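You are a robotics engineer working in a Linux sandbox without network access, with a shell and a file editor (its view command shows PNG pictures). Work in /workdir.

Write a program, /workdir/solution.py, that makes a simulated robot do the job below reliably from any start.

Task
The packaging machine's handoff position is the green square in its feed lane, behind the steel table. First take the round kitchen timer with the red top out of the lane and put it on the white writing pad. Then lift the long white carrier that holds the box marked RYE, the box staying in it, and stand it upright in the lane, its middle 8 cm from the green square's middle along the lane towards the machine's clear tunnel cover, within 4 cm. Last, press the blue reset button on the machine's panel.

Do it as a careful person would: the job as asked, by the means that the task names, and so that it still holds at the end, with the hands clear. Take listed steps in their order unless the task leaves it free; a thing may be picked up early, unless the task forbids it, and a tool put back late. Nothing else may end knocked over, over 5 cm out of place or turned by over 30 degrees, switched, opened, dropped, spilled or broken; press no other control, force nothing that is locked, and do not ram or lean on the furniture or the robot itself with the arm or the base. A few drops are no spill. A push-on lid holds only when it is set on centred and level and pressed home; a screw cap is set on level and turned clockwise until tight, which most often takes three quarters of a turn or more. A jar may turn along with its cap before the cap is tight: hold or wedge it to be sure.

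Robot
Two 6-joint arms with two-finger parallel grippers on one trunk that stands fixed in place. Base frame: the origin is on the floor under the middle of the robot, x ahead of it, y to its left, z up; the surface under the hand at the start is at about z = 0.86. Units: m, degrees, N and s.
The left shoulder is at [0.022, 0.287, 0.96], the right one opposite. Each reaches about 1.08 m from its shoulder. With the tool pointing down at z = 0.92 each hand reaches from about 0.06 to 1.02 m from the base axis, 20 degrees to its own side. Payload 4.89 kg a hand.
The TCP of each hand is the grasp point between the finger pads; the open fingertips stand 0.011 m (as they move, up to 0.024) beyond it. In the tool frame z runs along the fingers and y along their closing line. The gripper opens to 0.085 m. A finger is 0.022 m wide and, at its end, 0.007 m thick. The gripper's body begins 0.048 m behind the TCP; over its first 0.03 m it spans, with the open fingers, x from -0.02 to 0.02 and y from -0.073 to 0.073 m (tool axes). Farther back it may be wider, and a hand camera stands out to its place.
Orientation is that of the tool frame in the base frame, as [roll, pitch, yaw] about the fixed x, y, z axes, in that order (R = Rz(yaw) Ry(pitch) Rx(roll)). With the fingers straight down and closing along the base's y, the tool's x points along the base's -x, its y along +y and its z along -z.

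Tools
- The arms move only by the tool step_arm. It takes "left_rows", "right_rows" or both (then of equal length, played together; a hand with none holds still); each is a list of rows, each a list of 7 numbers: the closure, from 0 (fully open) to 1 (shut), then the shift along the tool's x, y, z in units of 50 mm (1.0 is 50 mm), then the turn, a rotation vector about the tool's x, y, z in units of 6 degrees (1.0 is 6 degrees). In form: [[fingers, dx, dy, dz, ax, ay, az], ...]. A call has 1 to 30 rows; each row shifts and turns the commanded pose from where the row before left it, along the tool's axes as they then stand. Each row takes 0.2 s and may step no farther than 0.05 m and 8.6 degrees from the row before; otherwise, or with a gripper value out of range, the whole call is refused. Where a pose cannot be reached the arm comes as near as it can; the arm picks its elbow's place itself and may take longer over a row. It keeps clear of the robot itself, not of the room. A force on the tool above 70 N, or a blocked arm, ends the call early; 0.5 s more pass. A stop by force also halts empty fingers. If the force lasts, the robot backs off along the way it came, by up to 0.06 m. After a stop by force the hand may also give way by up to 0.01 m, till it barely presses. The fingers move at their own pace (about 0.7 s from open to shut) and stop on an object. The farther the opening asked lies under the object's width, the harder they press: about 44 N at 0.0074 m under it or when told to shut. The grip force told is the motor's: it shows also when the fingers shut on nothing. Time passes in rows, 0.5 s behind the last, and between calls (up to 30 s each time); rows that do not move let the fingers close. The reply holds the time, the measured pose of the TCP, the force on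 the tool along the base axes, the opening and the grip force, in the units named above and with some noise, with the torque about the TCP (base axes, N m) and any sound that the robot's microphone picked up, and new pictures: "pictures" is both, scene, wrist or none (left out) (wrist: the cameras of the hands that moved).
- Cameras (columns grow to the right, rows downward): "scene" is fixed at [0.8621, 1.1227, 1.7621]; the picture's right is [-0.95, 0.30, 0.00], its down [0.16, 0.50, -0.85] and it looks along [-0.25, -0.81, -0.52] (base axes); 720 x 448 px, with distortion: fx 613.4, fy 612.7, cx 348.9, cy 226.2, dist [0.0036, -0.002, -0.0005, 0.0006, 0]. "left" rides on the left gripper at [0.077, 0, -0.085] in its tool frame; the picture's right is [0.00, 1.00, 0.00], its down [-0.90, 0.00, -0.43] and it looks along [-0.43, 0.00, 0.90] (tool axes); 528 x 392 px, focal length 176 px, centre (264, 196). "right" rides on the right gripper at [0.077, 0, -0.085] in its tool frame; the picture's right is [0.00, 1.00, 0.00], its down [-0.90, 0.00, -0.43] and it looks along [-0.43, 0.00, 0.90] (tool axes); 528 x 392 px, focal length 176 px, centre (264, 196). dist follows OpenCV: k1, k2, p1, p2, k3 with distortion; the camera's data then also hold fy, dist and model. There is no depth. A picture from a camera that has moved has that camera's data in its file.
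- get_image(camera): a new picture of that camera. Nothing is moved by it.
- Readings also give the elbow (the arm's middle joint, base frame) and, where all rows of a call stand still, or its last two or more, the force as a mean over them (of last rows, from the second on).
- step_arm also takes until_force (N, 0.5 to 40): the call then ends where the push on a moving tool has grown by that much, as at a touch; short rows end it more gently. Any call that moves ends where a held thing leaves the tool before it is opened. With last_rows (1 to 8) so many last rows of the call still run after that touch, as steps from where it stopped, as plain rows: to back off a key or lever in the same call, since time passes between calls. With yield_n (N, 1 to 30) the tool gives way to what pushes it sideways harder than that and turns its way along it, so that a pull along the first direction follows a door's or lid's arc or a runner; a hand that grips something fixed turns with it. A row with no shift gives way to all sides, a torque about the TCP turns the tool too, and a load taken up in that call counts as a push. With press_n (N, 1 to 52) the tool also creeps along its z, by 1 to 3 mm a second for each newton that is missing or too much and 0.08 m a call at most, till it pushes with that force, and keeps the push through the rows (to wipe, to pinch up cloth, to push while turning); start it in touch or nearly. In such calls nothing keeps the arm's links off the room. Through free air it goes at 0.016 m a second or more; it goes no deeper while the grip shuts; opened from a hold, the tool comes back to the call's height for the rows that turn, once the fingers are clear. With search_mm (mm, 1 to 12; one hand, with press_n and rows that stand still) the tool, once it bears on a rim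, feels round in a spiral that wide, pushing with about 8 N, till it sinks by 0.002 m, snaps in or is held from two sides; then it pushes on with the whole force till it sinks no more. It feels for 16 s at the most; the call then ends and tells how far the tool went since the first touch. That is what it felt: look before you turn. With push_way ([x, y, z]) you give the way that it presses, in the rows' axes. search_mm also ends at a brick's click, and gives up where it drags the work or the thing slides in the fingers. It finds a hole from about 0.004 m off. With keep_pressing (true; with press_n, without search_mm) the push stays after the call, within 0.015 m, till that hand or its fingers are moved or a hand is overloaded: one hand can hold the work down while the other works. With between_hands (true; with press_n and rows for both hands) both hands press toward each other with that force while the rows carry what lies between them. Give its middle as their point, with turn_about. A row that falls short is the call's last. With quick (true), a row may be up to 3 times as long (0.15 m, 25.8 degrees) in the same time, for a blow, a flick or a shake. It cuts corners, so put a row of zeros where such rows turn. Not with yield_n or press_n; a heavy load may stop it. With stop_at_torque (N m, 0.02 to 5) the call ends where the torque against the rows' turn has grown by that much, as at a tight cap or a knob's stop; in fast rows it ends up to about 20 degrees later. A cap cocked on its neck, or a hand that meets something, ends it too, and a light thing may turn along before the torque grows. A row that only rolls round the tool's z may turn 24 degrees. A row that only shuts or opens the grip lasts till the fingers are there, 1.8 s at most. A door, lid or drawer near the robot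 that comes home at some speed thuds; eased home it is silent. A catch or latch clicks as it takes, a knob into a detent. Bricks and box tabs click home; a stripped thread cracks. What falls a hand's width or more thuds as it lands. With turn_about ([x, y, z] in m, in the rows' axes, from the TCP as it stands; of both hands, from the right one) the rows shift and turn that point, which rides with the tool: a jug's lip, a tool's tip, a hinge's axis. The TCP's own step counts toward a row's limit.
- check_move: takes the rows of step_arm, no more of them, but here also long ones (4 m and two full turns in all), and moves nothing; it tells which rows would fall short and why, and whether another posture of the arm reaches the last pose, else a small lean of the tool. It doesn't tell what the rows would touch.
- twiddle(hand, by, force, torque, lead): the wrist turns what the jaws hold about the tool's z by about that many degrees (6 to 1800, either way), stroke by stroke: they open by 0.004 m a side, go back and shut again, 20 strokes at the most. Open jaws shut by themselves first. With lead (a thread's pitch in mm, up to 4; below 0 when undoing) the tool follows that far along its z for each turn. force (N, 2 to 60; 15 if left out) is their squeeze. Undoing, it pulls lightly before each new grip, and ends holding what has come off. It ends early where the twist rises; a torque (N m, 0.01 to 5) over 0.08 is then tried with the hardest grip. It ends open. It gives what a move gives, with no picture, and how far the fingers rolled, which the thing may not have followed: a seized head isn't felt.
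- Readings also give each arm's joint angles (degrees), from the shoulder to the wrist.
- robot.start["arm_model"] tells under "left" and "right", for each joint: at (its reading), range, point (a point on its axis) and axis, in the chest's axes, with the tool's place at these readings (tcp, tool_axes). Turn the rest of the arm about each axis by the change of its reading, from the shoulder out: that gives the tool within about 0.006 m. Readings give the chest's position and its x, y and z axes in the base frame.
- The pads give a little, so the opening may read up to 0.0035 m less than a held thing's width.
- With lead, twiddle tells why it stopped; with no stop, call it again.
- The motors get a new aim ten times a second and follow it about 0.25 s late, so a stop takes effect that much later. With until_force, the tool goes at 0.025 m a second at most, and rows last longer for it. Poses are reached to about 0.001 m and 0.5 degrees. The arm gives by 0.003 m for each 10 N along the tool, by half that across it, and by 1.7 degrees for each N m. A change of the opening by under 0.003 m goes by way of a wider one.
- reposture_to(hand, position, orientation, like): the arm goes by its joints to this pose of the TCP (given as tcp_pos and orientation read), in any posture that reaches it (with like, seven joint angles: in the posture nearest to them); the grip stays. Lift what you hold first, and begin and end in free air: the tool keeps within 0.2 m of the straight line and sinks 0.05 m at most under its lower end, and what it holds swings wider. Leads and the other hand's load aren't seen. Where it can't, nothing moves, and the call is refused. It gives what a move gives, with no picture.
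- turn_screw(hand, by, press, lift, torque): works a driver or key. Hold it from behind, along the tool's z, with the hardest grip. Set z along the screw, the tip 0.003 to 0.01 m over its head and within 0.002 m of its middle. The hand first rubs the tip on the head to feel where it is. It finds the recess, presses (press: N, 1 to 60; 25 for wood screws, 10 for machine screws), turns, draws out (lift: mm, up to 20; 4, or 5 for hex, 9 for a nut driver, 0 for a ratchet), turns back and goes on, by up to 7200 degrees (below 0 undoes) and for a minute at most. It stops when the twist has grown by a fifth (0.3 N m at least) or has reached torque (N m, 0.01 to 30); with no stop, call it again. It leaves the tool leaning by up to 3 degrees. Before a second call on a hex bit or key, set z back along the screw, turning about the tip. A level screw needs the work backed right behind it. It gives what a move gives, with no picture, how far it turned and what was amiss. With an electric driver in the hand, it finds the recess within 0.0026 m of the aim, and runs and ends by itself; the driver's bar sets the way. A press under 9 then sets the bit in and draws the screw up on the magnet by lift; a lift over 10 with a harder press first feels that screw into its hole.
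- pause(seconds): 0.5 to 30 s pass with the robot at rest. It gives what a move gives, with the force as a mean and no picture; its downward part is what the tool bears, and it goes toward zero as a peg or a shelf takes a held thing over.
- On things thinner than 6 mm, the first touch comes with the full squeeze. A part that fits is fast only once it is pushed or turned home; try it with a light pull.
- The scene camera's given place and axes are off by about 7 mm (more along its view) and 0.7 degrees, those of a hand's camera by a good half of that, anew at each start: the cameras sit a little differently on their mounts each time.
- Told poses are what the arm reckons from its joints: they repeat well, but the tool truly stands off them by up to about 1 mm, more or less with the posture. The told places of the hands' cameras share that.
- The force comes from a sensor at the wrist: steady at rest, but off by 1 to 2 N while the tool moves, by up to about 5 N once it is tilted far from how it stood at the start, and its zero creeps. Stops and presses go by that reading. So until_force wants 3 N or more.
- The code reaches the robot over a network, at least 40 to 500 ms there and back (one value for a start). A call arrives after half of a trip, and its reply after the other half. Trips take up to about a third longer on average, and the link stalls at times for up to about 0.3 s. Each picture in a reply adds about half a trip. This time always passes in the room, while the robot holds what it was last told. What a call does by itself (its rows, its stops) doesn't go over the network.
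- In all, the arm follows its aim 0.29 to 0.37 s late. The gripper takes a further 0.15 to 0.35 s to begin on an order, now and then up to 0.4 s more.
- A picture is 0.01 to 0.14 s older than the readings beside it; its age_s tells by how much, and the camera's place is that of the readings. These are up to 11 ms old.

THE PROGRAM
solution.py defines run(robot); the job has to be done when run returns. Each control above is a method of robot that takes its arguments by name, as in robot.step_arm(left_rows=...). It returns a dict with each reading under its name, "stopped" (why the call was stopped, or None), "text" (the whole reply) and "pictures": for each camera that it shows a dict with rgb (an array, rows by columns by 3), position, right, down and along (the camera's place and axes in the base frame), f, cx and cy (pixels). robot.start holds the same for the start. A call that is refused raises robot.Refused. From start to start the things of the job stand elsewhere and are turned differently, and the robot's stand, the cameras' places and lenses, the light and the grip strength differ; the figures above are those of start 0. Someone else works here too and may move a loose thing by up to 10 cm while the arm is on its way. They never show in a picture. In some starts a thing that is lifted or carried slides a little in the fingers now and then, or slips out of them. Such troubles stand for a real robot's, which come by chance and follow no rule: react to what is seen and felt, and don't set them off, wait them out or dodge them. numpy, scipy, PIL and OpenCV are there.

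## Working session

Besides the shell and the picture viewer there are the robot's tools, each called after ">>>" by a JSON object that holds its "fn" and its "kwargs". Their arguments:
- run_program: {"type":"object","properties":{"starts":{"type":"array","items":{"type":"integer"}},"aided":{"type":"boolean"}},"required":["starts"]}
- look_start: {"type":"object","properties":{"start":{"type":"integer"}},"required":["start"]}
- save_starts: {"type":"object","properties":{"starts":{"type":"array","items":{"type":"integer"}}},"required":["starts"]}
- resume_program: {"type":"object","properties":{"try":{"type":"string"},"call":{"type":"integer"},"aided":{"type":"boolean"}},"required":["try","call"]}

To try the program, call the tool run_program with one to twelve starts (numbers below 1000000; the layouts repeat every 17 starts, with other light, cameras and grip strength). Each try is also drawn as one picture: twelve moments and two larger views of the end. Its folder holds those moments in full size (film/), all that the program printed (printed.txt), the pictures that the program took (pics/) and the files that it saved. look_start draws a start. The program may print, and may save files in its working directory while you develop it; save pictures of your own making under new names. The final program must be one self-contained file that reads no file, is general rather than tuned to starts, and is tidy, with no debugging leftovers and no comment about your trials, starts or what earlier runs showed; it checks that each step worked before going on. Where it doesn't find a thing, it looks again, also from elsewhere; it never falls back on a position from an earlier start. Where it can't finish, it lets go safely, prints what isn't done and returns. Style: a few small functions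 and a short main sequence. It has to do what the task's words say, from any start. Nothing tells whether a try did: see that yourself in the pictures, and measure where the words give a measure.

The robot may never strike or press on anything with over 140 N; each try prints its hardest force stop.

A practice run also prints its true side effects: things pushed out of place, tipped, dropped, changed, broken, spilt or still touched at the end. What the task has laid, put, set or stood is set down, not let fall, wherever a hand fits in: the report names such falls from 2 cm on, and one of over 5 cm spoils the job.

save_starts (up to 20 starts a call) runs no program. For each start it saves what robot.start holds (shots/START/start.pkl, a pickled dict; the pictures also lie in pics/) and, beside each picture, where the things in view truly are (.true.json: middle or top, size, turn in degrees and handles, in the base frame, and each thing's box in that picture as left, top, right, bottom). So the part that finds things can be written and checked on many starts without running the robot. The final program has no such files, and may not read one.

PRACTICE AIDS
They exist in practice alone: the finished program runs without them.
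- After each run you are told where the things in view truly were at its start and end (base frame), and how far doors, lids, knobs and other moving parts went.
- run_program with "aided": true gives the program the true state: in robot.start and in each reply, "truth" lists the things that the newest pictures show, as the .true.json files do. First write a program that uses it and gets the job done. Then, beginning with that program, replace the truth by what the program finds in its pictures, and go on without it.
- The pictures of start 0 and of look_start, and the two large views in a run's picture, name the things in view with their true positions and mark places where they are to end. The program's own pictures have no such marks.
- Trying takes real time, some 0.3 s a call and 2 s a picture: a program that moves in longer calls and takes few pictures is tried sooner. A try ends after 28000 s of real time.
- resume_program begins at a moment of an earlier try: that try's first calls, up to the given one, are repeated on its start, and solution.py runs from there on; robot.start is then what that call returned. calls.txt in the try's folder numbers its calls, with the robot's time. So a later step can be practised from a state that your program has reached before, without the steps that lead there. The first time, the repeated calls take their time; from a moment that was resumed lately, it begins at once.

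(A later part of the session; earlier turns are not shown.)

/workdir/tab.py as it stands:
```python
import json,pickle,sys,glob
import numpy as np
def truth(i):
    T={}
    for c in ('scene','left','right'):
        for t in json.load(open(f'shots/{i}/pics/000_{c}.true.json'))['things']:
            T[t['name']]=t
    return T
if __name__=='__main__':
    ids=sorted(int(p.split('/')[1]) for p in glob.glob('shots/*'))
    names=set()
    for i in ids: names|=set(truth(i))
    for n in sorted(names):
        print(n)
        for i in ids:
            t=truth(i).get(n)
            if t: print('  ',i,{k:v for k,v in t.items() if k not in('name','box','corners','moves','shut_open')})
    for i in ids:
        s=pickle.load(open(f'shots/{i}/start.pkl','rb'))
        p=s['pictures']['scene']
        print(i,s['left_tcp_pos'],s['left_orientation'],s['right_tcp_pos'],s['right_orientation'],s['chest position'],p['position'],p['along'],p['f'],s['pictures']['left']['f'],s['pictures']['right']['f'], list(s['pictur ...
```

View /workdir/v/scene0.png

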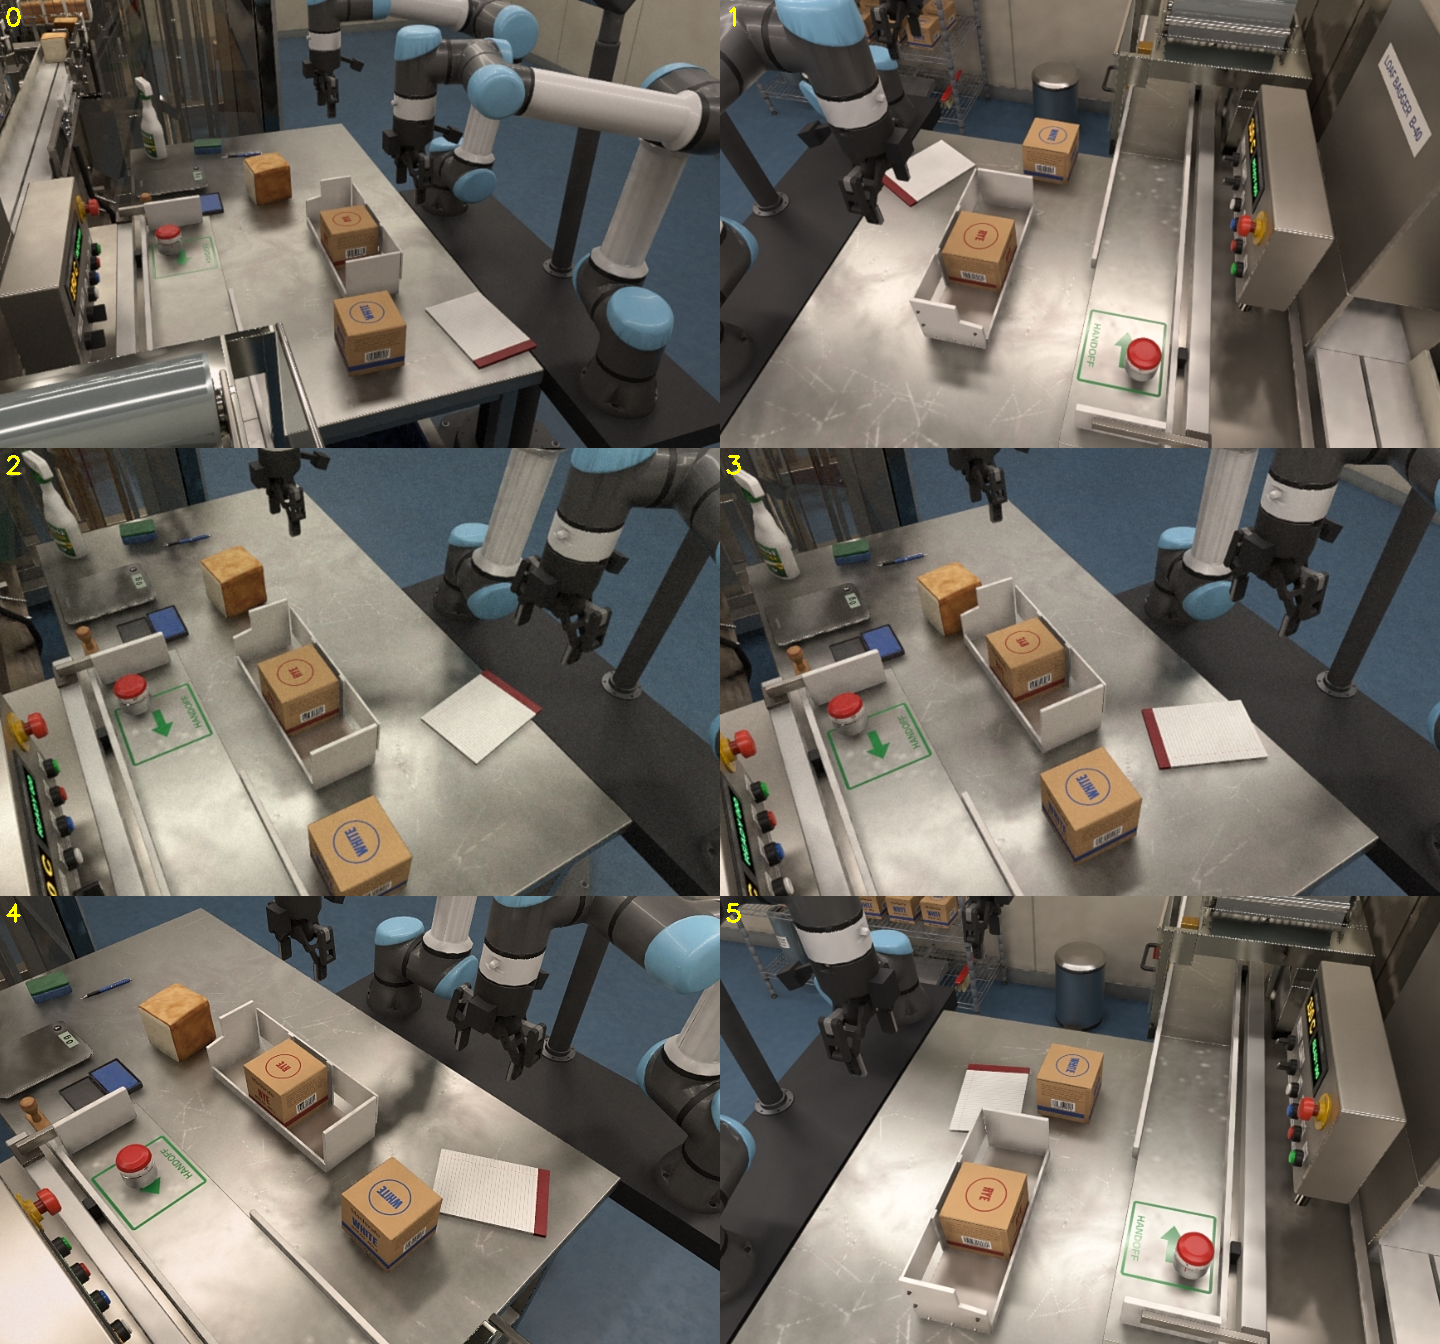

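View /workdir/v/scene1.png

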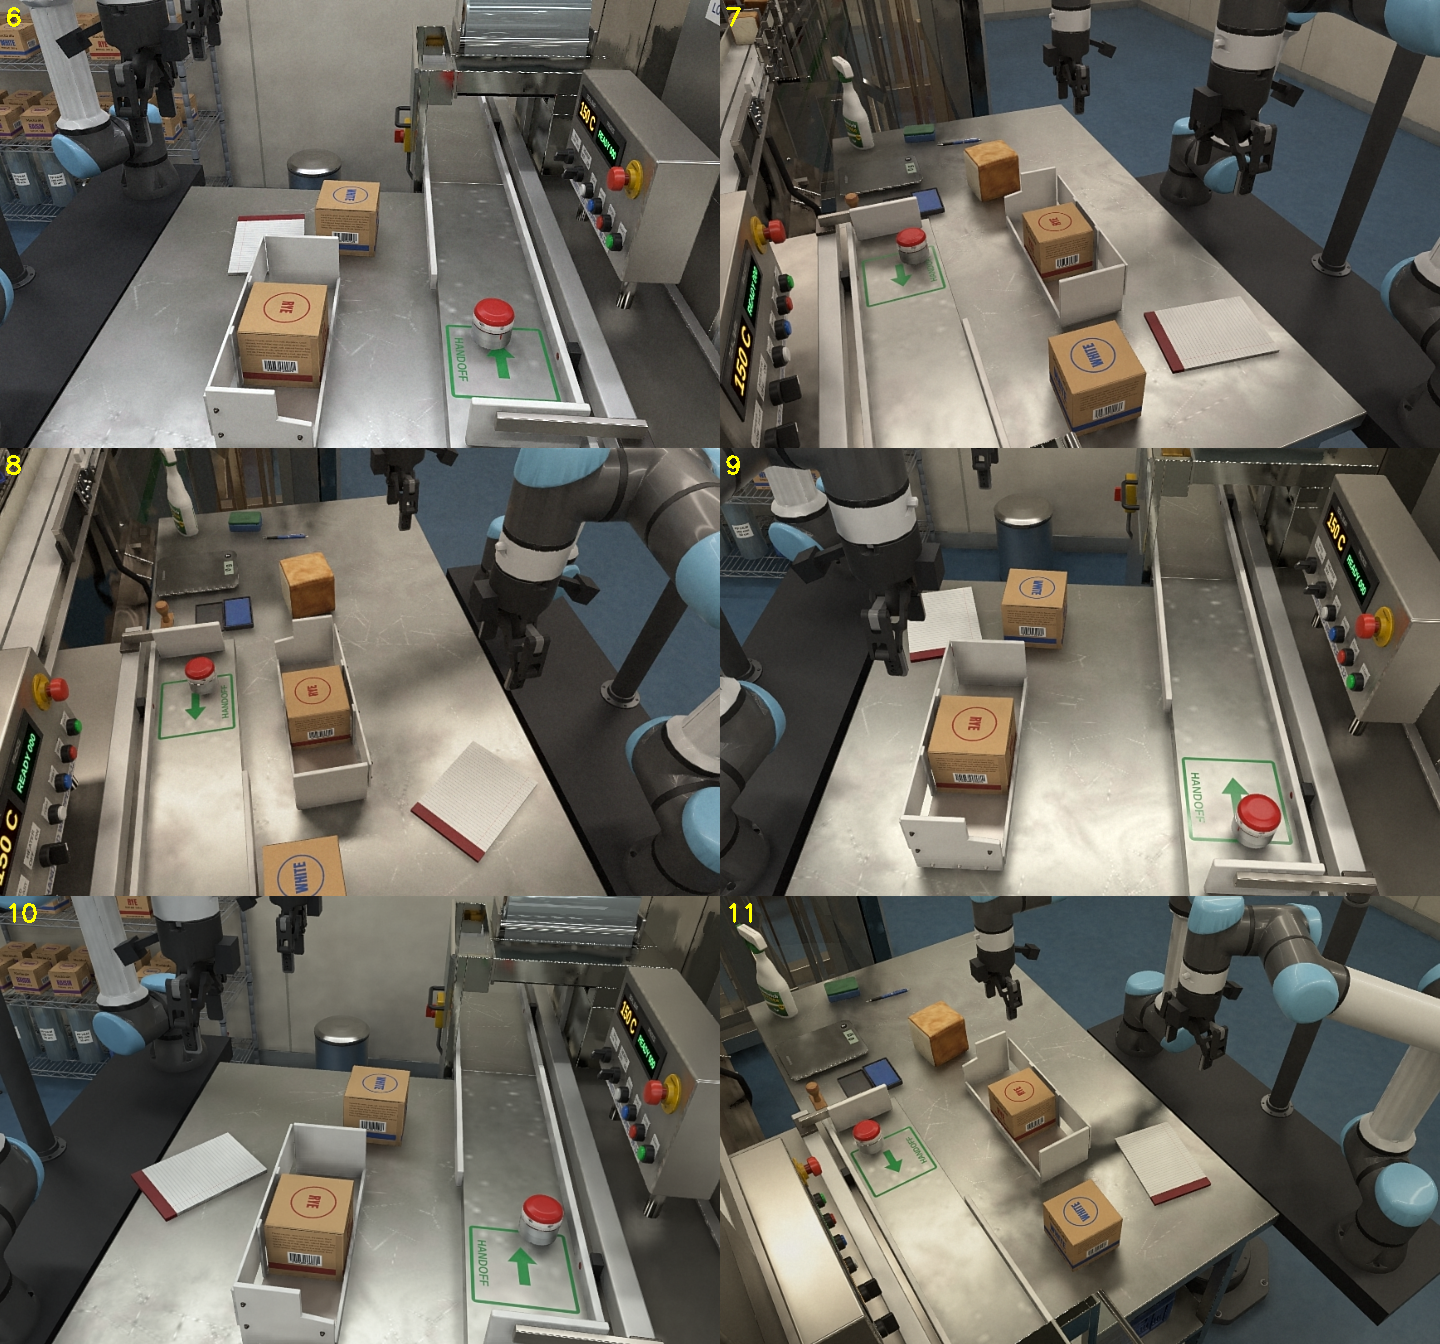

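View /workdir/v/scene2.png

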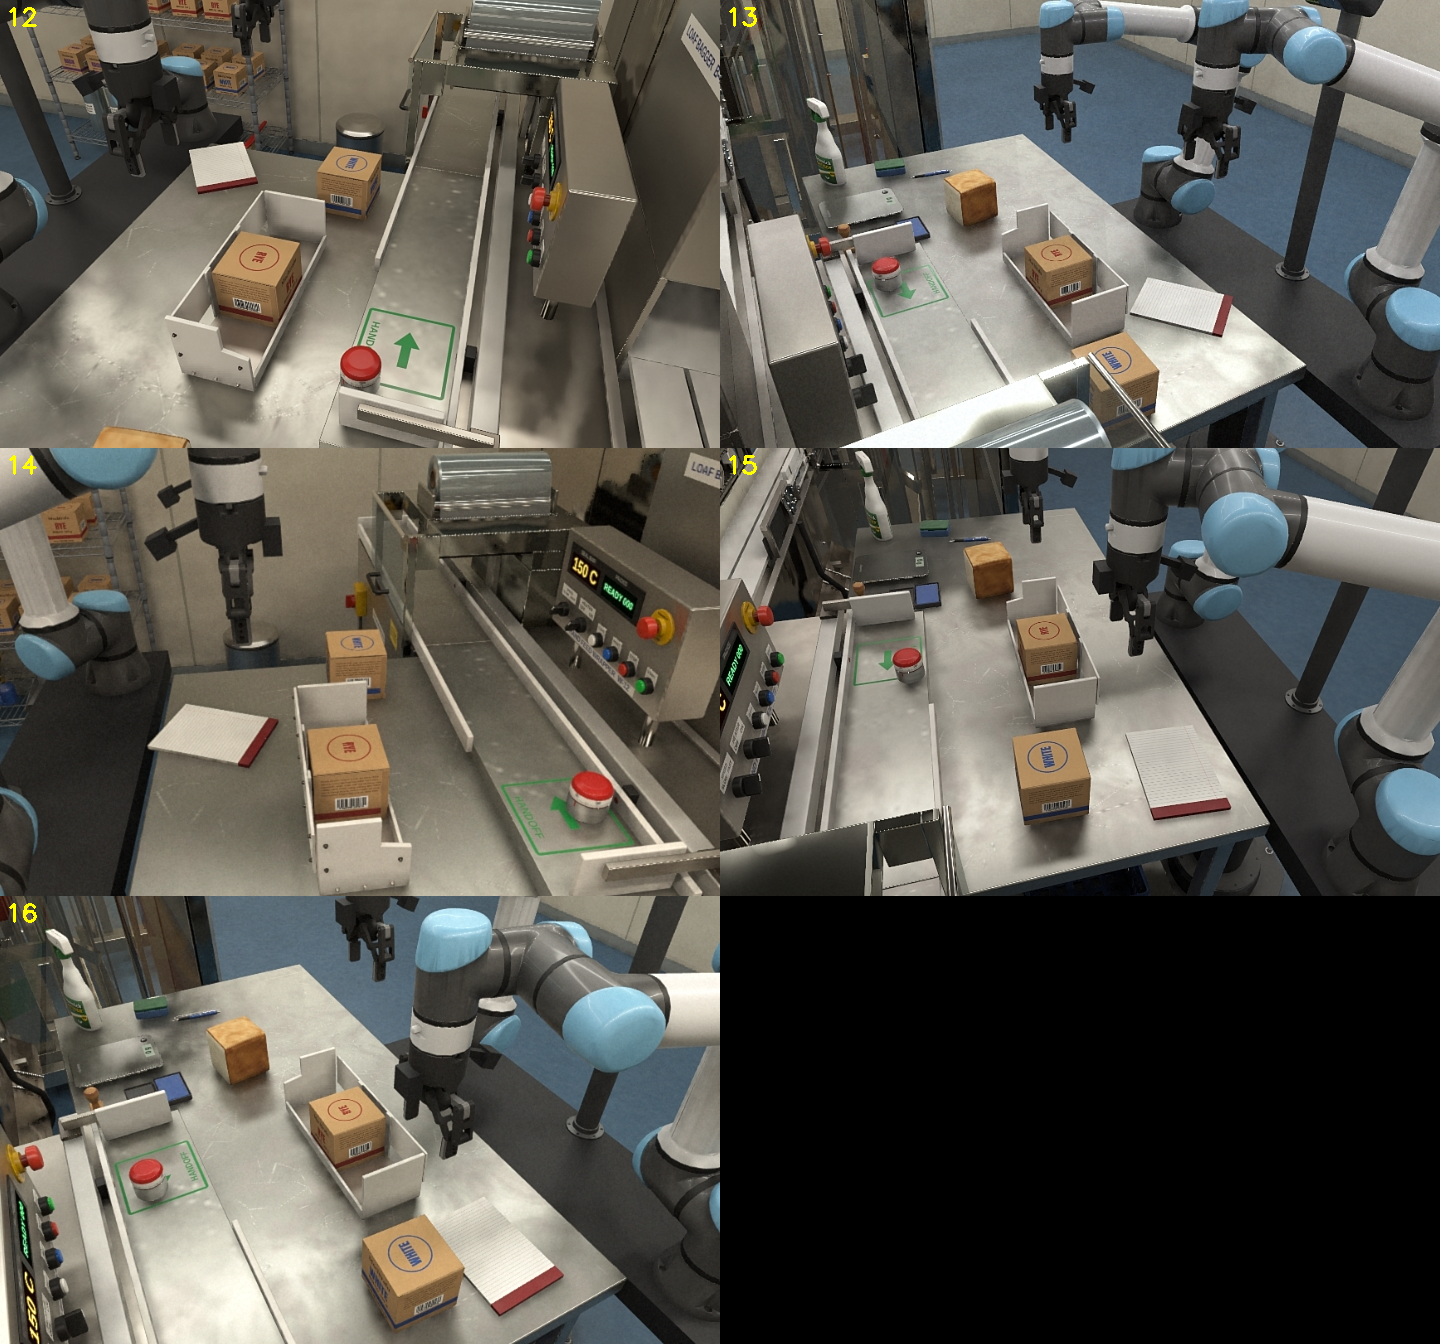

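```bash
cd /workdir; cat > util.py <<'E'
import pickle,cv2,numpy as np,json,glob
from tab import truth
def load(i): return pickle.load(open(f'shots/{i}/start.pkl','rb'))
def proj(p,X):
    X=np.atleast_2d(np.asarray(X,float))-p['position']
    R=np.array([p['right'],p['down'],p['along']])
    c=X@R.T
    x,y=c[...,0]/c[...,2],c[...,1]/c[...,2]
    if 'dist' in p:
        k1,k2,p1,p2,k3=p['dist']; r=x*x+y*y; g=1+k1*r+k2*r*r+k3*r**3
        x,y=x*g+2*p1*x*y+p2*(r+2*x*x),y*g+p1*(r+2*y*y)+2*p2*x*y
    return np.stack([p['f']*x+p['cx'],p.get('fy',p['f'])*y+p['cy']],-1)
def loadpic(path):
    p=json.load(open(path[:-4]+'.json'))
    p={k:(np.array(v) if isinstance(v,list) else v) for k,v in p.items()}
    p['rgb']=cv2.imread(path)[...,::-1].copy(); return p
def crop(p,X,half,size):
    u,v=proj(p,X)[0]
    s=size/(2*half)
    M=np.array([[s,0,-(u-half)*s],[0,s,-(v-half)*s]])
    return cv2.warpAffine(p['rgb'][...,::-1].copy(),M,(size,size),flags=cv2.INTER_CUBIC),M
def grid(ims,n):
    ims=list(ims)
    while len(ims)%n: ims.append(ims[0]*0)
    return np.vstack([np.hstack(ims[j:j+n]) for j in range(0,len(ims),n)])
E
python3 -c "
from util import *
ims=[]
for i,c in [(4,'scene'),(12,'scene'),(3,'scene'),(6,'scene'),(0,'right'),(9,'right')]:
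    ims.append(crop(load(i)['pictures'][c],truth(i)['walled loaf carrier']['centre'],120,560)[0])
cv2.imwrite('v/a.png',grid(ims,3))
"
```

```text
(no output)
```

View /workdir/v/a.png

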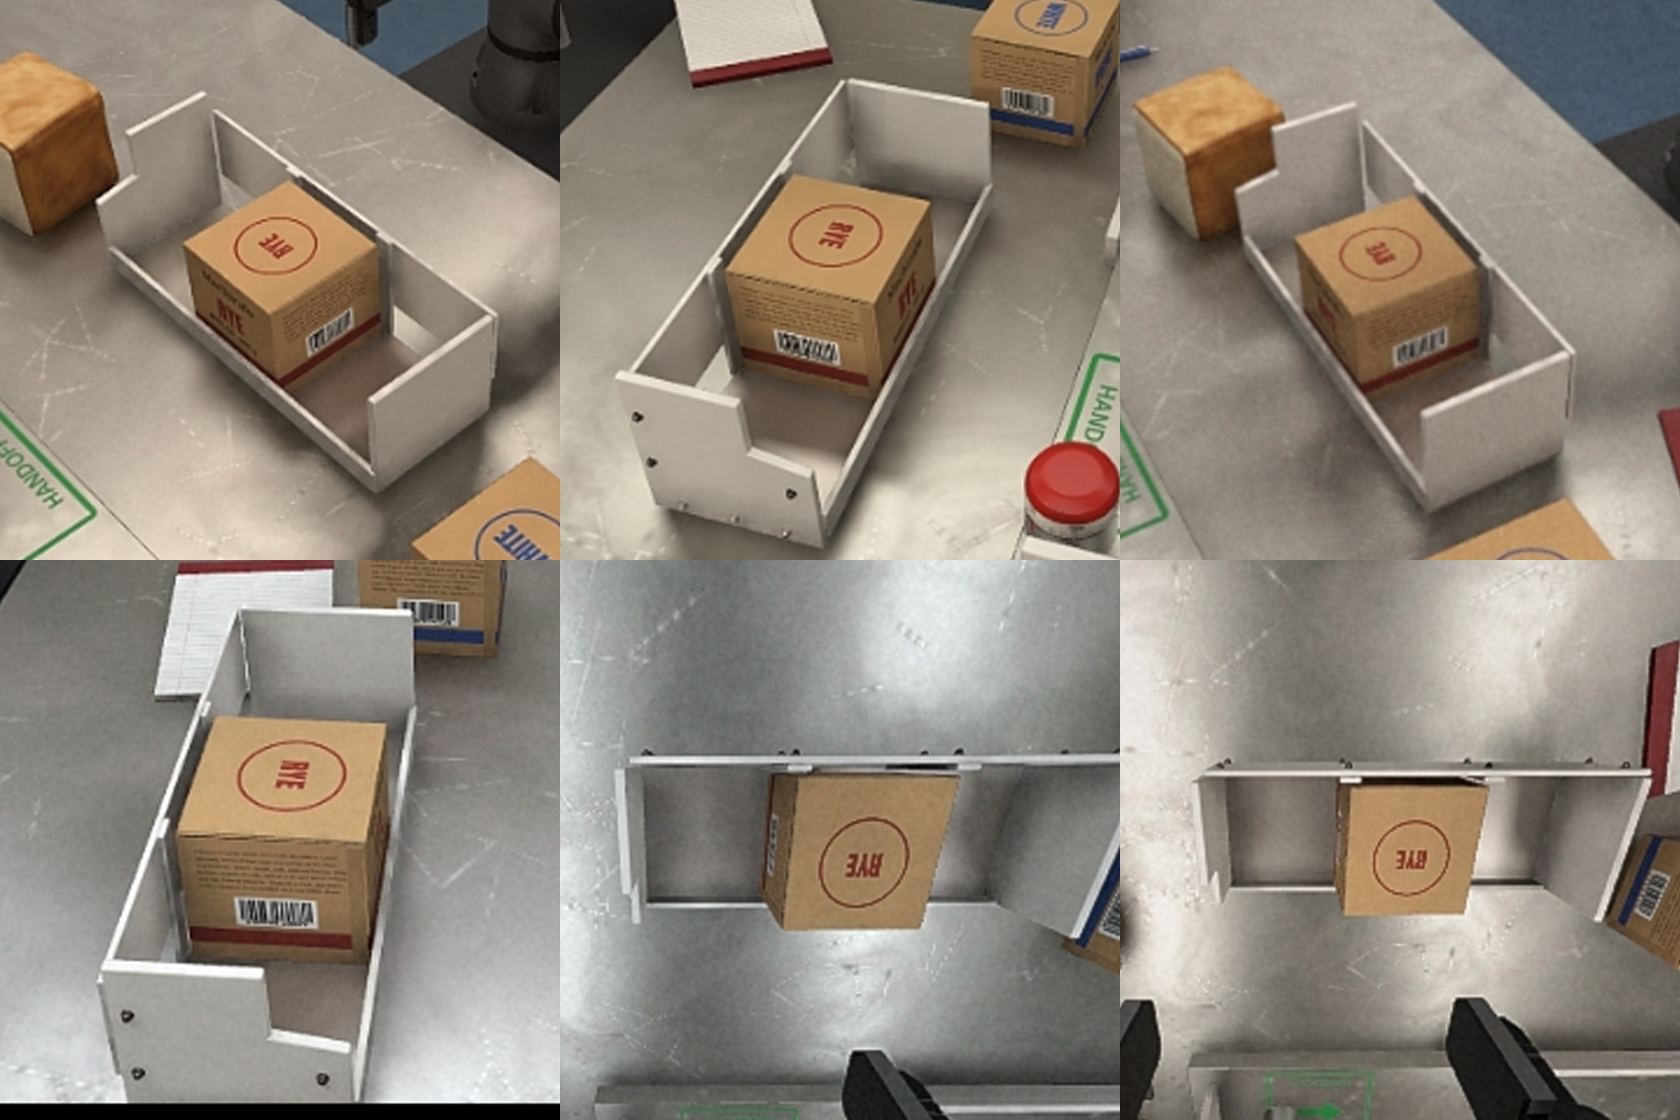

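```bash
cd /workdir; cat > kin.py <<'E'
from util import *
from scipy.spatial.transform import Rotation as Ro
from scipy.optimize import least_squares
S=load(0); M=S['arm_model']; C=np.array(S['chest position'])
def fk(h,q,pts=False):
    m=M[h]; R=np.eye(3); t=np.zeros(3); P=[]
    for a,p,q0,qq in zip(m['axis'],m['point'],m['at'],q):
        P.append(R@np.array(p)+t+C)
        r=Ro.from_rotvec(np.array(a)*np.radians(qq-q0)).as_matrix()
        t=t+R@(np.array(p)-r@np.array(p)); R=R@r
    if pts: return np.array(P)
    return R@np.array(m['tcp'])+t+C, R@np.array(m['tool_axes']).T
def tool(tilt=0,head=0,roll=0):
    return (Ro.from_euler('z',head,degrees=True)*Ro.from_euler('y',180-tilt,degrees=True)*Ro.from_euler('z',roll,degrees=True)).as_matrix()
def ik(h,p,R,q0=None):
    m=M[h]; idx=[0,1,3,4,5,6]; rg=np.array(m['range'])[idx]
    def full(x):
        q=np.zeros(7); q[idx]=x; return q
    def f(x):
        pp,RR=fk(h,full(x)); return np.r_[pp-p,0.3*Ro.from_matrix(RR@R.T).as_rotvec()]
    r=least_squares(f,np.array(m['at'] if q0 is None else q0)[idx],bounds=(rg[:,0],rg[:,1]))
    return full(r.x), np.linalg.norm(r.fun)
if __name__=='__main__':
    np.set_printoptions(precision=3,suppress=True,linewidth=200)
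    for h,p in [('left',[0.87,-0.047,1.0]),('left',[0.87,-0.047,1.08]),('left',[0.87,-0.1,1.08]),('right',[0.85,-0.183,1.09]),('right',[0.917,-0.19,0.92]),('right',[0.917,-0.1,0.92]),('right',[0.917,0.0,0.92]),('right',[0.917,-0.19,1.05]),('right',[0.28,0.23,0.89]),('right',[0.3,-0.1,0.89]),('left',[0.45,-0.12,0.96]),('right',[0.42,-0.45,0.97]),('left',[1.04,-0.08,1.05]),('right',[1.04,-0.08,1.05]),('right',[1.04,0.02,1.05]),('left',[1.04,0.02,1.05]),('left',[1.04,0.17,1.05])]:
        print(h,p)
        for t in (0,15,25,35,45,55):
            q,e=ik(h,np.array(p),tool(t)); print('    ',t,np.round(q),round(e,4))
E
python3 kin.py
```

```text
left [0.87, -0.047, 1.0]
     0 [21. 70.  0.  2. 77. 89. 21.] 0.0414
     15 [23. 67.  0. 11. 92. 96. 23.] 0.0
     25 [ 24.  56.   0.  36. 115. 100.  22.] 0.0
     35 [ 25.  52.   0.  48. 133. 104.  21.] 0.0
     45 [ 26.  51.   0.  56. 150. 108.  19.] 0.0
     55 [ 27.  53.   0.  61. 166. 112.  17.] 0.0
left [0.87, -0.047, 1.08]
     0 [21. 65.  0.  2. 75. 89. 21.] 0.0631
     15 [23. 66.  0.  2. 84. 96. 22.] 0.0185
     25 [ 24.  58.   0.  21. 102. 100.  22.] 0.0
     35 [ 25.  51.   0.  39. 123. 104.  21.] 0.0
     45 [ 26.  48.   0.  50. 140. 108.  19.] 0.0
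     55 [ 27.  48.   0.  57. 157. 112.  17.] 0.0
left [0.87, -0.1, 1.08]
     0 [24. 66.  0.  2. 78. 89. 24.] 0.0823
     15 [26. 67.  0.  2. 87. 96. 25.] 0.0393
     25 [ 27.  68.   0.   2.  94. 101.  25.] 0.0117
     35 [ 29.  59.   0.  24. 115. 106.  24.] 0.0
     45 [ 30.  54.   0.  39. 134. 111.  22.] 0.0
     55 [ 31.  54.   0.  47. 151. 115.  19.] 0.0
right [0.85, -0.183, 1.09]
     0 [ 7. 53.  0. 20. 73. 90.  7.] 0.0
     15 [  8.  38.   0.  51. 104.  92.   8.] 0.0
     25 [  8.  34.   0.  63. 122.  94.   8.] 0.0
     35 [  9.  31.   0.  73. 139.  95.   7.] 0.0
     45 [  9.  30.   0.  81. 155.  97.   7.] 0.0
     55 [ 10.  31.   0.  87. 172.  98.   6.] 0.0
right [0.917, -0.19, 0.92]
     0 [ 6. 65.  0. 21. 86. 90.  6.] 0.0
     15 [  7.  53.   0.  51. 118.  92.   7.] 0.0
     25 [  7.  49.   0.  62. 136.  93.   6.] 0.0
     35 [  8.  48.   0.  70. 153.  94.   6.] 0.0
     45 [  8.  48.   0.  76. 169.  96.   6.] 0.0
     55 [  8.  50.   0.  80. 185.  97.   5.] 0.0
right [0.917, -0.1, 0.92]
     0 [12. 75.  0.  2. 78. 90. 12.] 0.0098
     15 [ 13.  58.   0.  40. 113.  93.  13.] 0.0
     25 [ 14.  54.   0.  53. 131.  96.  12.] 0.0
     35 [ 14.  52.   0.  62. 148.  98.  12.] 0.0
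     45 [ 15.  52.   0.  68. 165. 100.  11.] 0.0
     55 [ 15.  54.   0.  72. 180. 103.   9.] 0.0
right [0.917, 0.0, 0.92]
     0 [18. 76.  0.  2. 83. 89. 18.] 0.039
     15 [ 19.  70.   0.  16. 100.  95.  19.] 0.0
     25 [ 20.  62.   0.  37. 123.  98.  18.] 0.0
     35 [ 21.  59.   0.  49. 141. 102.  17.] 0.0
     45 [ 22.  58.   0.  56. 157. 105.  16.] 0.0
     55 [ 23.  60.   0.  60. 172. 108.  13.] 0.0
right [0.917, -0.19, 1.05]
     0 [ 6. 66.  0.  2. 71. 90.  6.] 0.0211
     15 [  7.  51.   0.  35. 101.  92.   7.] 0.0
     25 [  7.  44.   0.  51. 120.  93.   6.] 0.0
     35 [  8.  41.   0.  62. 138.  94.   6.] 0.0
     45 [  8.  40.   0.  70. 155.  96.   6.] 0.0
     55 [  8.  41.   0.  76. 171.  97.   5.] 0.0
right [0.28, 0.23, 0.89]
     0 [ 60.  32.   0.  86. 118.  90.  60.] 0.0
     15 [ 65.  32.   0.  90. 129. 104.  64.] 0.0
     25 [ 68.  32.   0.  93. 135. 113.  66.] 0.0
     35 [ 71.  34.   0.  95. 142. 123.  67.] 0.0
     45 [ 74.  37.   0.  96. 148. 133.  68.] 0.0
     55 [ 76.  40.   0.  97. 156. 143.  67.] 0.0
right [0.3, -0.1, 0.89]
     0 [ 34.  -3.   0. 133. 130.  90.  34.] 0.0
     15 [ 40.  -4.   0. 140. 147.  99.  39.] 0.0
     25 [ 44.  -2.   0. 144. 160. 107.  41.] 0.0
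     35 [ 49.   2.   0. 147. 174. 116.  43.] 0.0
     45 [ 54.  10.   0. 149. 190. 125.  44.] 0.0
     55 [ 58.  21.   0. 150. 208. 134.  43.] 0.0
left [0.45, -0.12, 0.96]
     0 [ 43.  26.   0.  85. 111.  90.  43.] 0.0
     15 [ 47.  23.   0.  93. 127. 101.  46.] 0.0
     25 [ 49.  23.   0.  98. 138. 109.  46.] 0.0
     35 [ 52.  24.   0. 102. 149. 117.  46.] 0.0
     45 [ 55.  26.   0. 105. 162. 125.  45.] 0.0
     55 [ 57.  30.   0. 107. 176. 133.  41.] 0.0
right [0.42, -0.45, 0.97]
     0 [-27. -17.   0. 130. 113.  90. -27.] 0.0
     15 [-32. -26.   0. 140. 127.  82. -32.] 0.0
     25 [-38. -32.   0. 147. 135.  75. -35.] 0.0
     35 [-45. -39.   0. 154. 142.  66. -39.] 0.0
     45 [-54. -46.   0. 161. 146.  55. -44.] 0.0
     55 [-72. -70.   0. 164. 116.  39. -61.] 0.0126
left [1.04, -0.08, 1.05]
     0 [18. 72.  0.  2. 94. 87. 19.] 0.1742
     15 [ 20.  73.   0.   2. 104.  93.  18.] 0.1323
     25 [ 21.  74.   0.   2. 111.  96.  18.] 0.1064
     35 [ 22.  76.   0.   2. 119. 100.  17.] 0.083
     45 [ 23.  78.   0.   2. 127. 103.  15.] 0.0633
     55 [ 23.  80.   0.   2. 137. 107.  13.] 0.0487
right [1.04, -0.08, 1.05]
     0 [10. 70.  0.  2. 87. 88. 11.] 0.1276
     15 [12. 71.  0.  2. 97. 92. 11.] 0.0813
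     25 [ 12.  72.   0.   2. 104.  94.  11.] 0.0521
     35 [ 13.  74.   0.   2. 112.  97.  11.] 0.025
     45 [ 14.  76.   0.   2. 122. 100.  10.] 0.001
     55 [ 14.  67.   0.  25. 147. 102.   8.] 0.0
right [1.04, 0.02, 1.05]
     0 [15. 71.  0.  2. 91. 87. 16.] 0.1548
     15 [ 17.  72.   0.   2. 101.  92.  16.] 0.1111
     25 [ 18.  73.   0.   2. 108.  96.  15.] 0.0838
     35 [ 19.  75.   0.   2. 116.  99.  14.] 0.059
     45 [ 20.  77.   0.   2. 125. 102.  13.] 0.0376
     55 [ 20.  79.   0.   2. 136. 106.  12.] 0.0213
left [1.04, 0.02, 1.05]
     0 [13. 71.  0.  2. 90. 87. 14.] 0.1432
     15 [ 15.  72.   0.   2. 100.  92.  14.] 0.0984
     25 [ 16.  73.   0.   2. 107.  95.  13.] 0.0703
     35 [ 17.  74.   0.   2. 115.  98.  13.] 0.0445
     45 [ 17.  76.   0.   2. 124. 101.  12.] 0.0221
     55 [ 18.  79.   0.   2. 135. 105.  11.] 0.0047
left [1.04, 0.17, 1.05]
     0 [ 6. 69.  0.  2. 85. 88.  6.] 0.1088
     15 [ 6. 70.  0.  2. 94. 91.  6.] 0.0607
     25 [  7.  71.   0.   2. 102.  92.   6.] 0.0301
     35 [  8.  73.   0.   2. 110.  94.   6.] 0.0013
     45 [  8.  61.   0.  30. 137.  96.   6.] 0.0
     55 [  8.  59.   0.  41. 155.  97.   5.] 0.0
```

```bash
cd /workdir; python3 - <<'E'
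from kin import *
np.set_printoptions(precision=3,suppress=True,linewidth=200)
for h,b in [('left',[1.051,0.0,1.04]),('left',[1.051,0.02,1.04]),('right',[1.051,-0.03,1.04])]:
  for head in (0,10,15,20):
    for t in (45,50,55,60,65,70):
        R=tool(t,head*(-1 if h=='left' else 1))
        q,e=ik(h,np.array(b)-0.024*R[:,2],R); print(h,b,head,t,np.round(q),round(e,4))
E
cat > base.py <<'E'
import numpy as np, cv2, pickle
from scipy.spatial.transform import Rotation as Ro
np.set_printoptions(precision=4,suppress=True,linewidth=200)
def tool(tilt=0,head=0,roll=0):
    return (Ro.from_euler('z',head,degrees=True)*Ro.from_euler('y',180-tilt,degrees=True)*Ro.from_euler('z',roll,degrees=True)).as_matrix()
class Arms:
    def __init__(s,robot):
        s.robot=robot; s.last=robot.start; s.grip={h:(0. if robot.start[h+'_width']>0.08 else 1.) for h in('left','right')}
    def pose(s,h):
        return np.array(s.last[h+'_tcp_pos']),Ro.from_euler('xyz',s.last[h+'_orientation'],degrees=True).as_matrix()
    def move(s,goals,step=0.04,**kw):
        n=1
        for h,(p,R) in goals.items():
            p0,R0=s.pose(h)
            n=max(n,int(np.ceil(np.linalg.norm(p-p0)/step)),int(np.ceil(np.degrees(Ro.from_matrix(R0.T@R).magnitude())/7)))
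        rows={}
        for h,(p,R) in goals.items():
            p0,R0=s.pose(h); w=Ro.from_matrix(R0.T@R).as_rotvec()/n
            rows[h+'_rows']=[[s.grip[h],*map(float,(R0@Ro.from_rotvec(w*k).as_matrix()).T@(p-p0)/n/0.05),*map(float,np.degrees(w)/6)] for k in range(n)]
        s.last=s.robot.step_arm(**rows,**kw)
        for h,(p,R) in goals.items():
            p0,R0=s.pose(h)
            print(round(s.last['t'],1),h,np.array(p),'err',p0-p,np.degrees(Ro.from_matrix(R0@R.T).as_rotvec()).round(1),'F',s.last[h+'_wrist_force'],'M',s.last[h+'_moment'],'w',s.last[h+'_width'],s.last[h+'_gripper_force'],s.last['stopped'])
        return s.last
E
cat base.py > solution.py; cat >> solution.py <<'E'
def run(robot):
    a=Arms(robot); A=np.array
    T={t['name']:t for t in robot.start['truth']} if isinstance(robot.start['truth'],list) else robot.start['truth']
    print(T.keys())
    yh=T['packaging machine handoff position']['top'][1]
    c=A(T['walled loaf carrier']['centre']); t=A(T['kitchen timer']['centre'])
    r=a.move({'right':(A([c[0],c[1]-0.19,1.12]),tool(0)),'left':(A([c[0],c[1]+0.19,1.12]),tool(0))},pictures='both')
    print(r['text']); print(r.keys())
    a.move({'right':(A([c[0]-0.08,c[1]-0.19,1.10]),tool(30)),'left':(A([c[0]-0.08,c[1]+0.19,1.10]),tool(30))},pictures='both')
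    a.move({'right':(A([0.80,yh,1.12]),tool(0)),'left':(A([0.7,yh+0.4,1.2]),tool(30))},pictures='both')
    a.move({'right':(A([t[0]-0.04,t[1],1.02]),tool(20))},pictures='both')
    a.move({'right':(A([0.8,yh-0.1,1.12]),tool(20))})
    a.move({'left':(A([0.85,yh+0.28,1.12]),tool(45))},pictures='both')
    a.move({'left':(A([0.95,yh+0.26,1.08]),tool(55,-15))},pictures='both')
    a.grip['left']=1
    r=a.move({'left':(A([0.99,yh+0.255,1.06]),tool(55,-15))},step=0.005,pictures='both')
    print(r['text'])
    print(robot.check_move(left_rows=[[1,0,0,4,0,0,0]]))
    r=robot.get_image(camera='left'); print(r.keys(), r['text'])
    print(robot.pause(seconds=0.5)['text'])
E
```

```text
left [1.051, 0.0, 1.04] 0 45 [ 19.  76.   0.   2. 124. 102.  13.] 0.0265
left [1.051, 0.0, 1.04] 0 50 [ 19.  77.   0.   2. 129. 104.  12.] 0.0157
left [1.051, 0.0, 1.04] 0 55 [ 20.  78.   0.   2. 134. 106.  11.] 0.0066
left [1.051, 0.0, 1.04] 0 60 [ 20.  79.   0.   5. 142. 107.  10.] 0.0
left [1.051, 0.0, 1.04] 0 65 [ 20.  76.   0.  14. 153. 108.   9.] 0.0
left [1.051, 0.0, 1.04] 0 70 [ 20.  77.   0.  16. 162. 109.   7.] 0.0
left [1.051, 0.0, 1.04] 10 45 [ 17.  76.   0.   2. 124.  94.   5.] 0.0174
left [1.051, 0.0, 1.04] 10 50 [ 17.  77.   0.   2. 129.  95.   5.] 0.0054
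left [1.051, 0.0, 1.04] 10 55 [ 17.  73.   0.  13. 141.  96.   4.] 0.0
left [1.051, 0.0, 1.04] 10 60 [ 17.  71.   0.  22. 152.  96.   4.] 0.0
left [1.051, 0.0, 1.04] 10 65 [ 18.  70.   0.  26. 161.  97.   3.] 0.0
left [1.051, 0.0, 1.04] 10 70 [ 18.  71.   0.  28. 169.  97.   3.] 0.0
left [1.051, 0.0, 1.04] 15 45 [ 16.  76.   0.   2. 124.  90.   1.] 0.0145
left [1.051, 0.0, 1.04] 15 50 [ 16.  77.   0.   2. 129.  91.   1.] 0.0021
left [1.051, 0.0, 1.04] 15 55 [ 16.  71.   0.  18. 143.  91.   1.] 0.0
left [1.051, 0.0, 1.04] 15 60 [ 16.  69.   0.  25. 154.  91.   1.] 0.0
left [1.051, 0.0, 1.04] 15 65 [ 16.  69.   0.  29. 162.  91.   0.] 0.0
left [1.051, 0.0, 1.04] 15 70 [ 16.  70.   0.  31. 170.  91.   0.] 0.0
left [1.051, 0.0, 1.04] 20 45 [ 15.  76.   0.   2. 124.  86.  -4.] 0.0128
left [1.051, 0.0, 1.04] 20 50 [ 15.  77.   0.   2. 129.  86.  -3.] 0.0001
left [1.051, 0.0, 1.04] 20 55 [ 15.  70.   0.  20. 144.  86.  -3.] 0.0
left [1.051, 0.0, 1.04] 20 60 [ 15.  68.   0.  26. 154.  85.  -3.] 0.0
left [1.051, 0.0, 1.04] 20 65 [ 15.  68.   0.  30. 163.  85.  -2.] 0.0
left [1.051, 0.0, 1.04] 20 70 [ 15.  69.   0.  32. 171.  85.  -2.] 0.0
left [1.051, 0.02, 1.04] 0 45 [ 18.  76.   0.   2. 123. 102.  12.] 0.0188
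left [1.051, 0.02, 1.04] 0 50 [ 18.  77.   0.   2. 128. 103.  12.] 0.0078
left [1.051, 0.02, 1.04] 0 55 [ 19.  75.   0.   8. 137. 105.  11.] 0.0
left [1.051, 0.02, 1.04] 0 60 [ 19.  72.   0.  18. 149. 106.  10.] 0.0
left [1.051, 0.02, 1.04] 0 65 [ 19.  72.   0.  22. 158. 107.   8.] 0.0
left [1.051, 0.02, 1.04] 0 70 [ 19.  73.   0.  24. 166. 108.   7.] 0.0
left [1.051, 0.02, 1.04] 10 45 [ 16.  75.   0.   2. 123.  94.   4.] 0.0101
left [1.051, 0.02, 1.04] 10 50 [ 16.  73.   0.   9. 132.  95.   4.] 0.0
left [1.051, 0.02, 1.04] 10 55 [ 16.  69.   0.  21. 145.  95.   3.] 0.0
left [1.051, 0.02, 1.04] 10 60 [ 16.  68.   0.  27. 155.  95.   3.] 0.0
left [1.051, 0.02, 1.04] 10 65 [ 16.  68.   0.  31. 163.  96.   3.] 0.0
left [1.051, 0.02, 1.04] 10 70 [ 16.  69.   0.  33. 171.  96.   2.] 0.0
left [1.051, 0.02, 1.04] 15 45 [ 15.  75.   0.   2. 123.  90.  -0.] 0.0074
left [1.051, 0.02, 1.04] 15 50 [ 15.  71.   0.  14. 135.  90.  -0.] 0.0
left [1.051, 0.02, 1.04] 15 55 [ 15.  68.   0.  24. 147.  90.  -0.] 0.0
left [1.051, 0.02, 1.04] 15 60 [ 15.  67.   0.  30. 156.  90.  -0.] 0.0
left [1.051, 0.02, 1.04] 15 65 [ 15.  67.   0.  33. 165.  90.  -0.] 0.0
left [1.051, 0.02, 1.04] 15 70 [ 15.  68.   0.  35. 172.  90.  -0.] 0.0
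left [1.051, 0.02, 1.04] 20 45 [ 14.  75.   0.   2. 123.  85.  -5.] 0.0059
left [1.051, 0.02, 1.04] 20 50 [ 14.  70.   0.  16. 136.  85.  -4.] 0.0
left [1.051, 0.02, 1.04] 20 55 [ 13.  67.   0.  25. 147.  85.  -4.] 0.0
left [1.051, 0.02, 1.04] 20 60 [ 13.  66.   0.  31. 157.  84.  -3.] 0.0
left [1.051, 0.02, 1.04] 20 65 [ 13.  66.   0.  34. 165.  84.  -3.] 0.0
left [1.051, 0.02, 1.04] 20 70 [ 13.  67.   0.  36. 173.  84.  -2.] 0.0
right [1.051, -0.03, 1.04] 0 45 [ 17.  76.   0.   2. 123. 101.  12.] 0.015
right [1.051, -0.03, 1.04] 0 50 [ 18.  77.   0.   2. 128. 103.  11.] 0.0038
right [1.051, -0.03, 1.04] 0 55 [ 18.  72.   0.  14. 140. 105.  10.] 0.0
right [1.051, -0.03, 1.04] 0 60 [ 18.  70.   0.  22. 151. 106.   9.] 0.0
right [1.051, -0.03, 1.04] 0 65 [ 18.  70.   0.  25. 160. 107.   8.] 0.0
right [1.051, -0.03, 1.04] 0 70 [ 19.  71.   0.  27. 167. 107.   7.] 0.0
right [1.051, -0.03, 1.04] 10 45 [ 15.  75.   0.   2. 123.  93.   4.] 0.0065
right [1.051, -0.03, 1.04] 10 50 [ 15.  71.   0.  15. 135.  94.   3.] 0.0
right [1.051, -0.03, 1.04] 10 55 [ 15.  67.   0.  24. 147.  94.   3.] 0.0
right [1.051, -0.03, 1.04] 10 60 [ 15.  67.   0.  30. 156.  95.   3.] 0.0
right [1.051, -0.03, 1.04] 10 65 [ 16.  67.   0.  33. 165.  95.   2.] 0.0
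right [1.051, -0.03, 1.04] 10 70 [ 16.  68.   0.  35. 172.  95.   2.] 0.0
right [1.051, -0.03, 1.04] 15 45 [ 14.  75.   0.   2. 123.  89.  -1.] 0.0039
right [1.051, -0.03, 1.04] 15 50 [ 14.  69.   0.  18. 137.  89.  -1.] 0.0
right [1.051, -0.03, 1.04] 15 55 [ 14.  66.   0.  27. 148.  89.  -1.] 0.0
right [1.051, -0.03, 1.04] 15 60 [ 14.  66.   0.  32. 157.  89.  -0.] 0.0
right [1.051, -0.03, 1.04] 15 65 [ 14.  66.   0.  35. 166.  89.  -0.] 0.0
right [1.051, -0.03, 1.04] 15 70 [ 14.  67.   0.  37. 173.  89.  -0.] 0.0
right [1.051, -0.03, 1.04] 20 45 [ 13.  75.   0.   2. 122.  85.  -5.] 0.0026
right [1.051, -0.03, 1.04] 20 50 [ 13.  68.   0.  19. 137.  85.  -5.] 0.0
right [1.051, -0.03, 1.04] 20 55 [ 13.  66.   0.  28. 148.  84.  -4.] 0.0
right [1.051, -0.03, 1.04] 20 60 [ 13.  65.   0.  33. 158.  84.  -4.] 0.0
right [1.051, -0.03, 1.04] 20 65 [ 13.  65.   0.  36. 166.  83.  -3.] 0.0
right [1.051, -0.03, 1.04] 20 70 [ 12.  66.   0.  38. 174.  83.  -3.] 0.0
```

>>> {"fn": "run_program", "kwargs": {"starts": [5], "aided": true}}

```text
start 5: the program ran to its end; ended at 18 s after 11 calls; force stops 0; side effects: none; picture: runs/002_start5/film.png
truly, at the start (base frame, m): kitchen timer middle [0.917, -0.248, 0.917], turned -19.0 degrees; writing pad middle [0.445, 0.08, 0.864], turned 8.0 degrees; walled loaf carrier middle [0.545, -0.243, 0.929], turned 0.0 degrees; packaging machine handoff position top [0.88, -0.22, 0.9], turned -90.0 degrees; packaging machine reset button middle [1.054, 0.02, 1.04], slid to -0.0 (shut 0.0, open 0.004); small white bread box middle [0.62, 0.119, 0.915], turned -92.0 degrees; small rye bread box middle [0.55, -0.241, 0.92], turned -90.0 degrees
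truly, at the end (base frame, m): kitchen timer middle [0.917, -0.248, 0.917], turned -19.0 degrees; walled loaf carrier middle [0.545, -0.243, 0.929], turned 0.0 degrees; packaging machine handoff position top [0.88, -0.22, 0.9], turned -90.0 degrees; packaging machine reset button middle [1.054, 0.02, 1.04], slid to -0.0 (shut 0.0, open 0.004); counter clear button middle [1.054, 0.075, 1.04], slid to -0.0 (shut 0.0, open 0.004); packaging machine stop button middle [1.054, -0.035, 1.04], slid to -0.0 (shut 0.0, open 0.004); heater switch middle [1.051, 0.14, 1.04], turned to 35.0 degrees (shut -35.0, open 35.0); packaging machine start button middle [1.054, -0.09, 1.04], slid to -0.0 (shut 0.0, open 0.004); packaging machine emergency stop middle [1.04, -0.08, 1.145], slid to 0.0 (shut 0.0, open 0.008); speed dial middle [1.051, 0.215, 1.04], turned to 40.0 degrees (shut -40.0, open 40.0); feed pusher middle [0.913, -0.379, 0.949], slid to 0.0 (shut 0.0, open 1.28); dial middle [0.917, -0.248, 0.948], turned to 0.0 degrees (shut 0.0, open 355.0); small rye bread box middle [0.55, -0.241, 0.92], turned -90.0 degrees; ink pad middle [0.82, -0.535, 0.868], turned -90.0 degrees; rubber stamp middle [0.96, -0.53, 0.899], turned -90.0 degrees; bread block middle [0.6, -0.55, 0.919]
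truly, parts that move: packaging machine reset button slides from 0 (shut) to 4 (open) mm: -0 at the start, -0 to -0 on the way, -0 at the end; feed pusher slides from 0 (shut) to 1280 (open) mm: 0 at the start, 0 to 0 on the way, 0 at the end; dial turns from 0 (shut) to 355 (open) degrees: 0 at the start, 0 to 0 on the way, 0 at the end; packaging machine emergency stop slides from 0 (shut) to 8 (open) mm: 0 at the start, 0 to 0 on the way, 0 at the end; packaging machine start button slides from 0 (shut) to 4 (open) mm: -0 at the start, -0 to -0 on the way, -0 at the end; packaging machine stop button slides from 0 (shut) to 4 (open) mm: -0 at the start, -0 to -0 on the way, -0 at the end; speed dial turns from -40 (shut) to 40 (open) degrees: 40 at the start, 40 to 40 on the way, 40 at the end; heater switch turns from -35 (shut) to 35 (open) degrees: 35 at the start, 35 to 35 on the way, 35 at the end
1.0, 0.0, 0.0], 'pivot': [1.065, 0.14, 1.04], 'now': 35.0, 'shut_open': [-35.0, 35.0]}, {'name': 'packaging machine start button', 'centre': [1.054, -0.09, 1.04], 'handles': [[1.046, -0.09, 1.04]], 'moves': 'slides', 'axis': [1.0, 0.0, 0.0], 'now': -0.0, 'shut_open': [0.0, 0.004]}, {'name': 'packaging machine emergency stop', 'centre': [1.04, -0.08, 1.145], 'handles': [[1.037, -0.08, 1.145]], 'moves': 'slides', 'axis': [1.0, 0.0, 0.0], 'now': 0.0, 'shut_open': [0.0, 0.008]}, {'name': 'speed dial', 'centre': [1.051, 0.215, 1.04], 'handles': [[1.041, 0.215, 1.04]], 'moves': 'turns', 'axis': [1.0, 0.0, 0.0], 'pivot': [1.065, 0.215, 1.04], 'now': 40.0, 'shut_open': [-40.0, 40.0]}, {'name': 'feed pusher', 'centre': [0.913, -0.379, 0.949], 'moves': 'slides', 'axis': [0.0, 1.0, 0.0], 'now': 0.0, 'shut_open': [0.0, 1.28]}, {'name': 'dial', 'centre': [0.917, -0.248, 0.948], 'moves':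 'turns', 'axis': [0.0, 0.0, -1.0], 'pivot': [0.917, -0.248, 0.939], 'now': 0.0, 'shut_open': [0.0, 355.0]}, {'name': 'small rye bread box', 'centre': [0.55, -0.241, 0.92], 'size': [0.12, 0.12, 0.11], 'yaw': -90.0, 'tilt': 0, 'foot_top_z': [0.865, 0.975]}, {'name': 'ink pad', 'centre': [0.82, -0.535, 0.868], 'size': [0.11, 0.144, 0.016], 'yaw': -90.0, 'tilt': 0, 'foot_top_z': [0.86, 0.876]}, {'name': 'rubber stamp', 'centre': [0.96, -0.53, 0.899], 'size': [0.062, 0.032, 0.078], 'yaw': -90.0, 'tilt': 0, 'foot_top_z': [0.86, 0.938], 'handles': [[0.96, -0.53, 0.921]]}, {'name': 'bread block', 'centre': [0.6, -0.55, 0.919], 'corners': [[0.662, -0.596, 0.895], [0.647, -0.489, 0.896], [0.538, -0.505, 0.895], [0.553, -0.611, 0.895]], 'top_z': 0.978}], 'pictures': {}}
dict_keys(['stopped', 'text', 'taken', 'truth', 'pictures']) taken
t: 18.0
left_tcp_pos: [0.9905, 0.0354, 1.0592]
left_orientation: [180.0, 55.1, 164.9]
left_wrist_force: [-1.1, -1.2, -1.5]
left_mean force: [-0.85, -1.26, -1.41]
left_moment: [0.1, -0.22, 0.12]
left_width: 0.0
left_gripper_force: 18.0
left_joint angles: [14.7, 57.2, 0.0, 43.8, 156.0, 89.7, -0.2]
left_elbow: [0.4039, 0.3231, 1.1901]
right_tcp_pos: [0.8005, -0.319, 1.1197]
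right_orientation: [-179.8, 20.2, -180.0]
right_wrist_force: [0.9, -0.5, -0.9]
right_mean force: [0.64, -0.62, -0.77]
right_moment: [0.03, 0.09, 0.04]
right_width: 0.0852
right_gripper_force: 0.1
right_joint angles: [-2.8, 23.1, 0.0, 72.5, 115.8, 89.2, -2.7]
right_elbow: [0.227, -0.421, 1.3511]
chest position: [-0.0001, 0.0001, 0.9598]
chest axes: [[1.0, 0.0, 0.0], [0.0, 1.0, 0.0], [0.0, 0.0, 1.0]]
```

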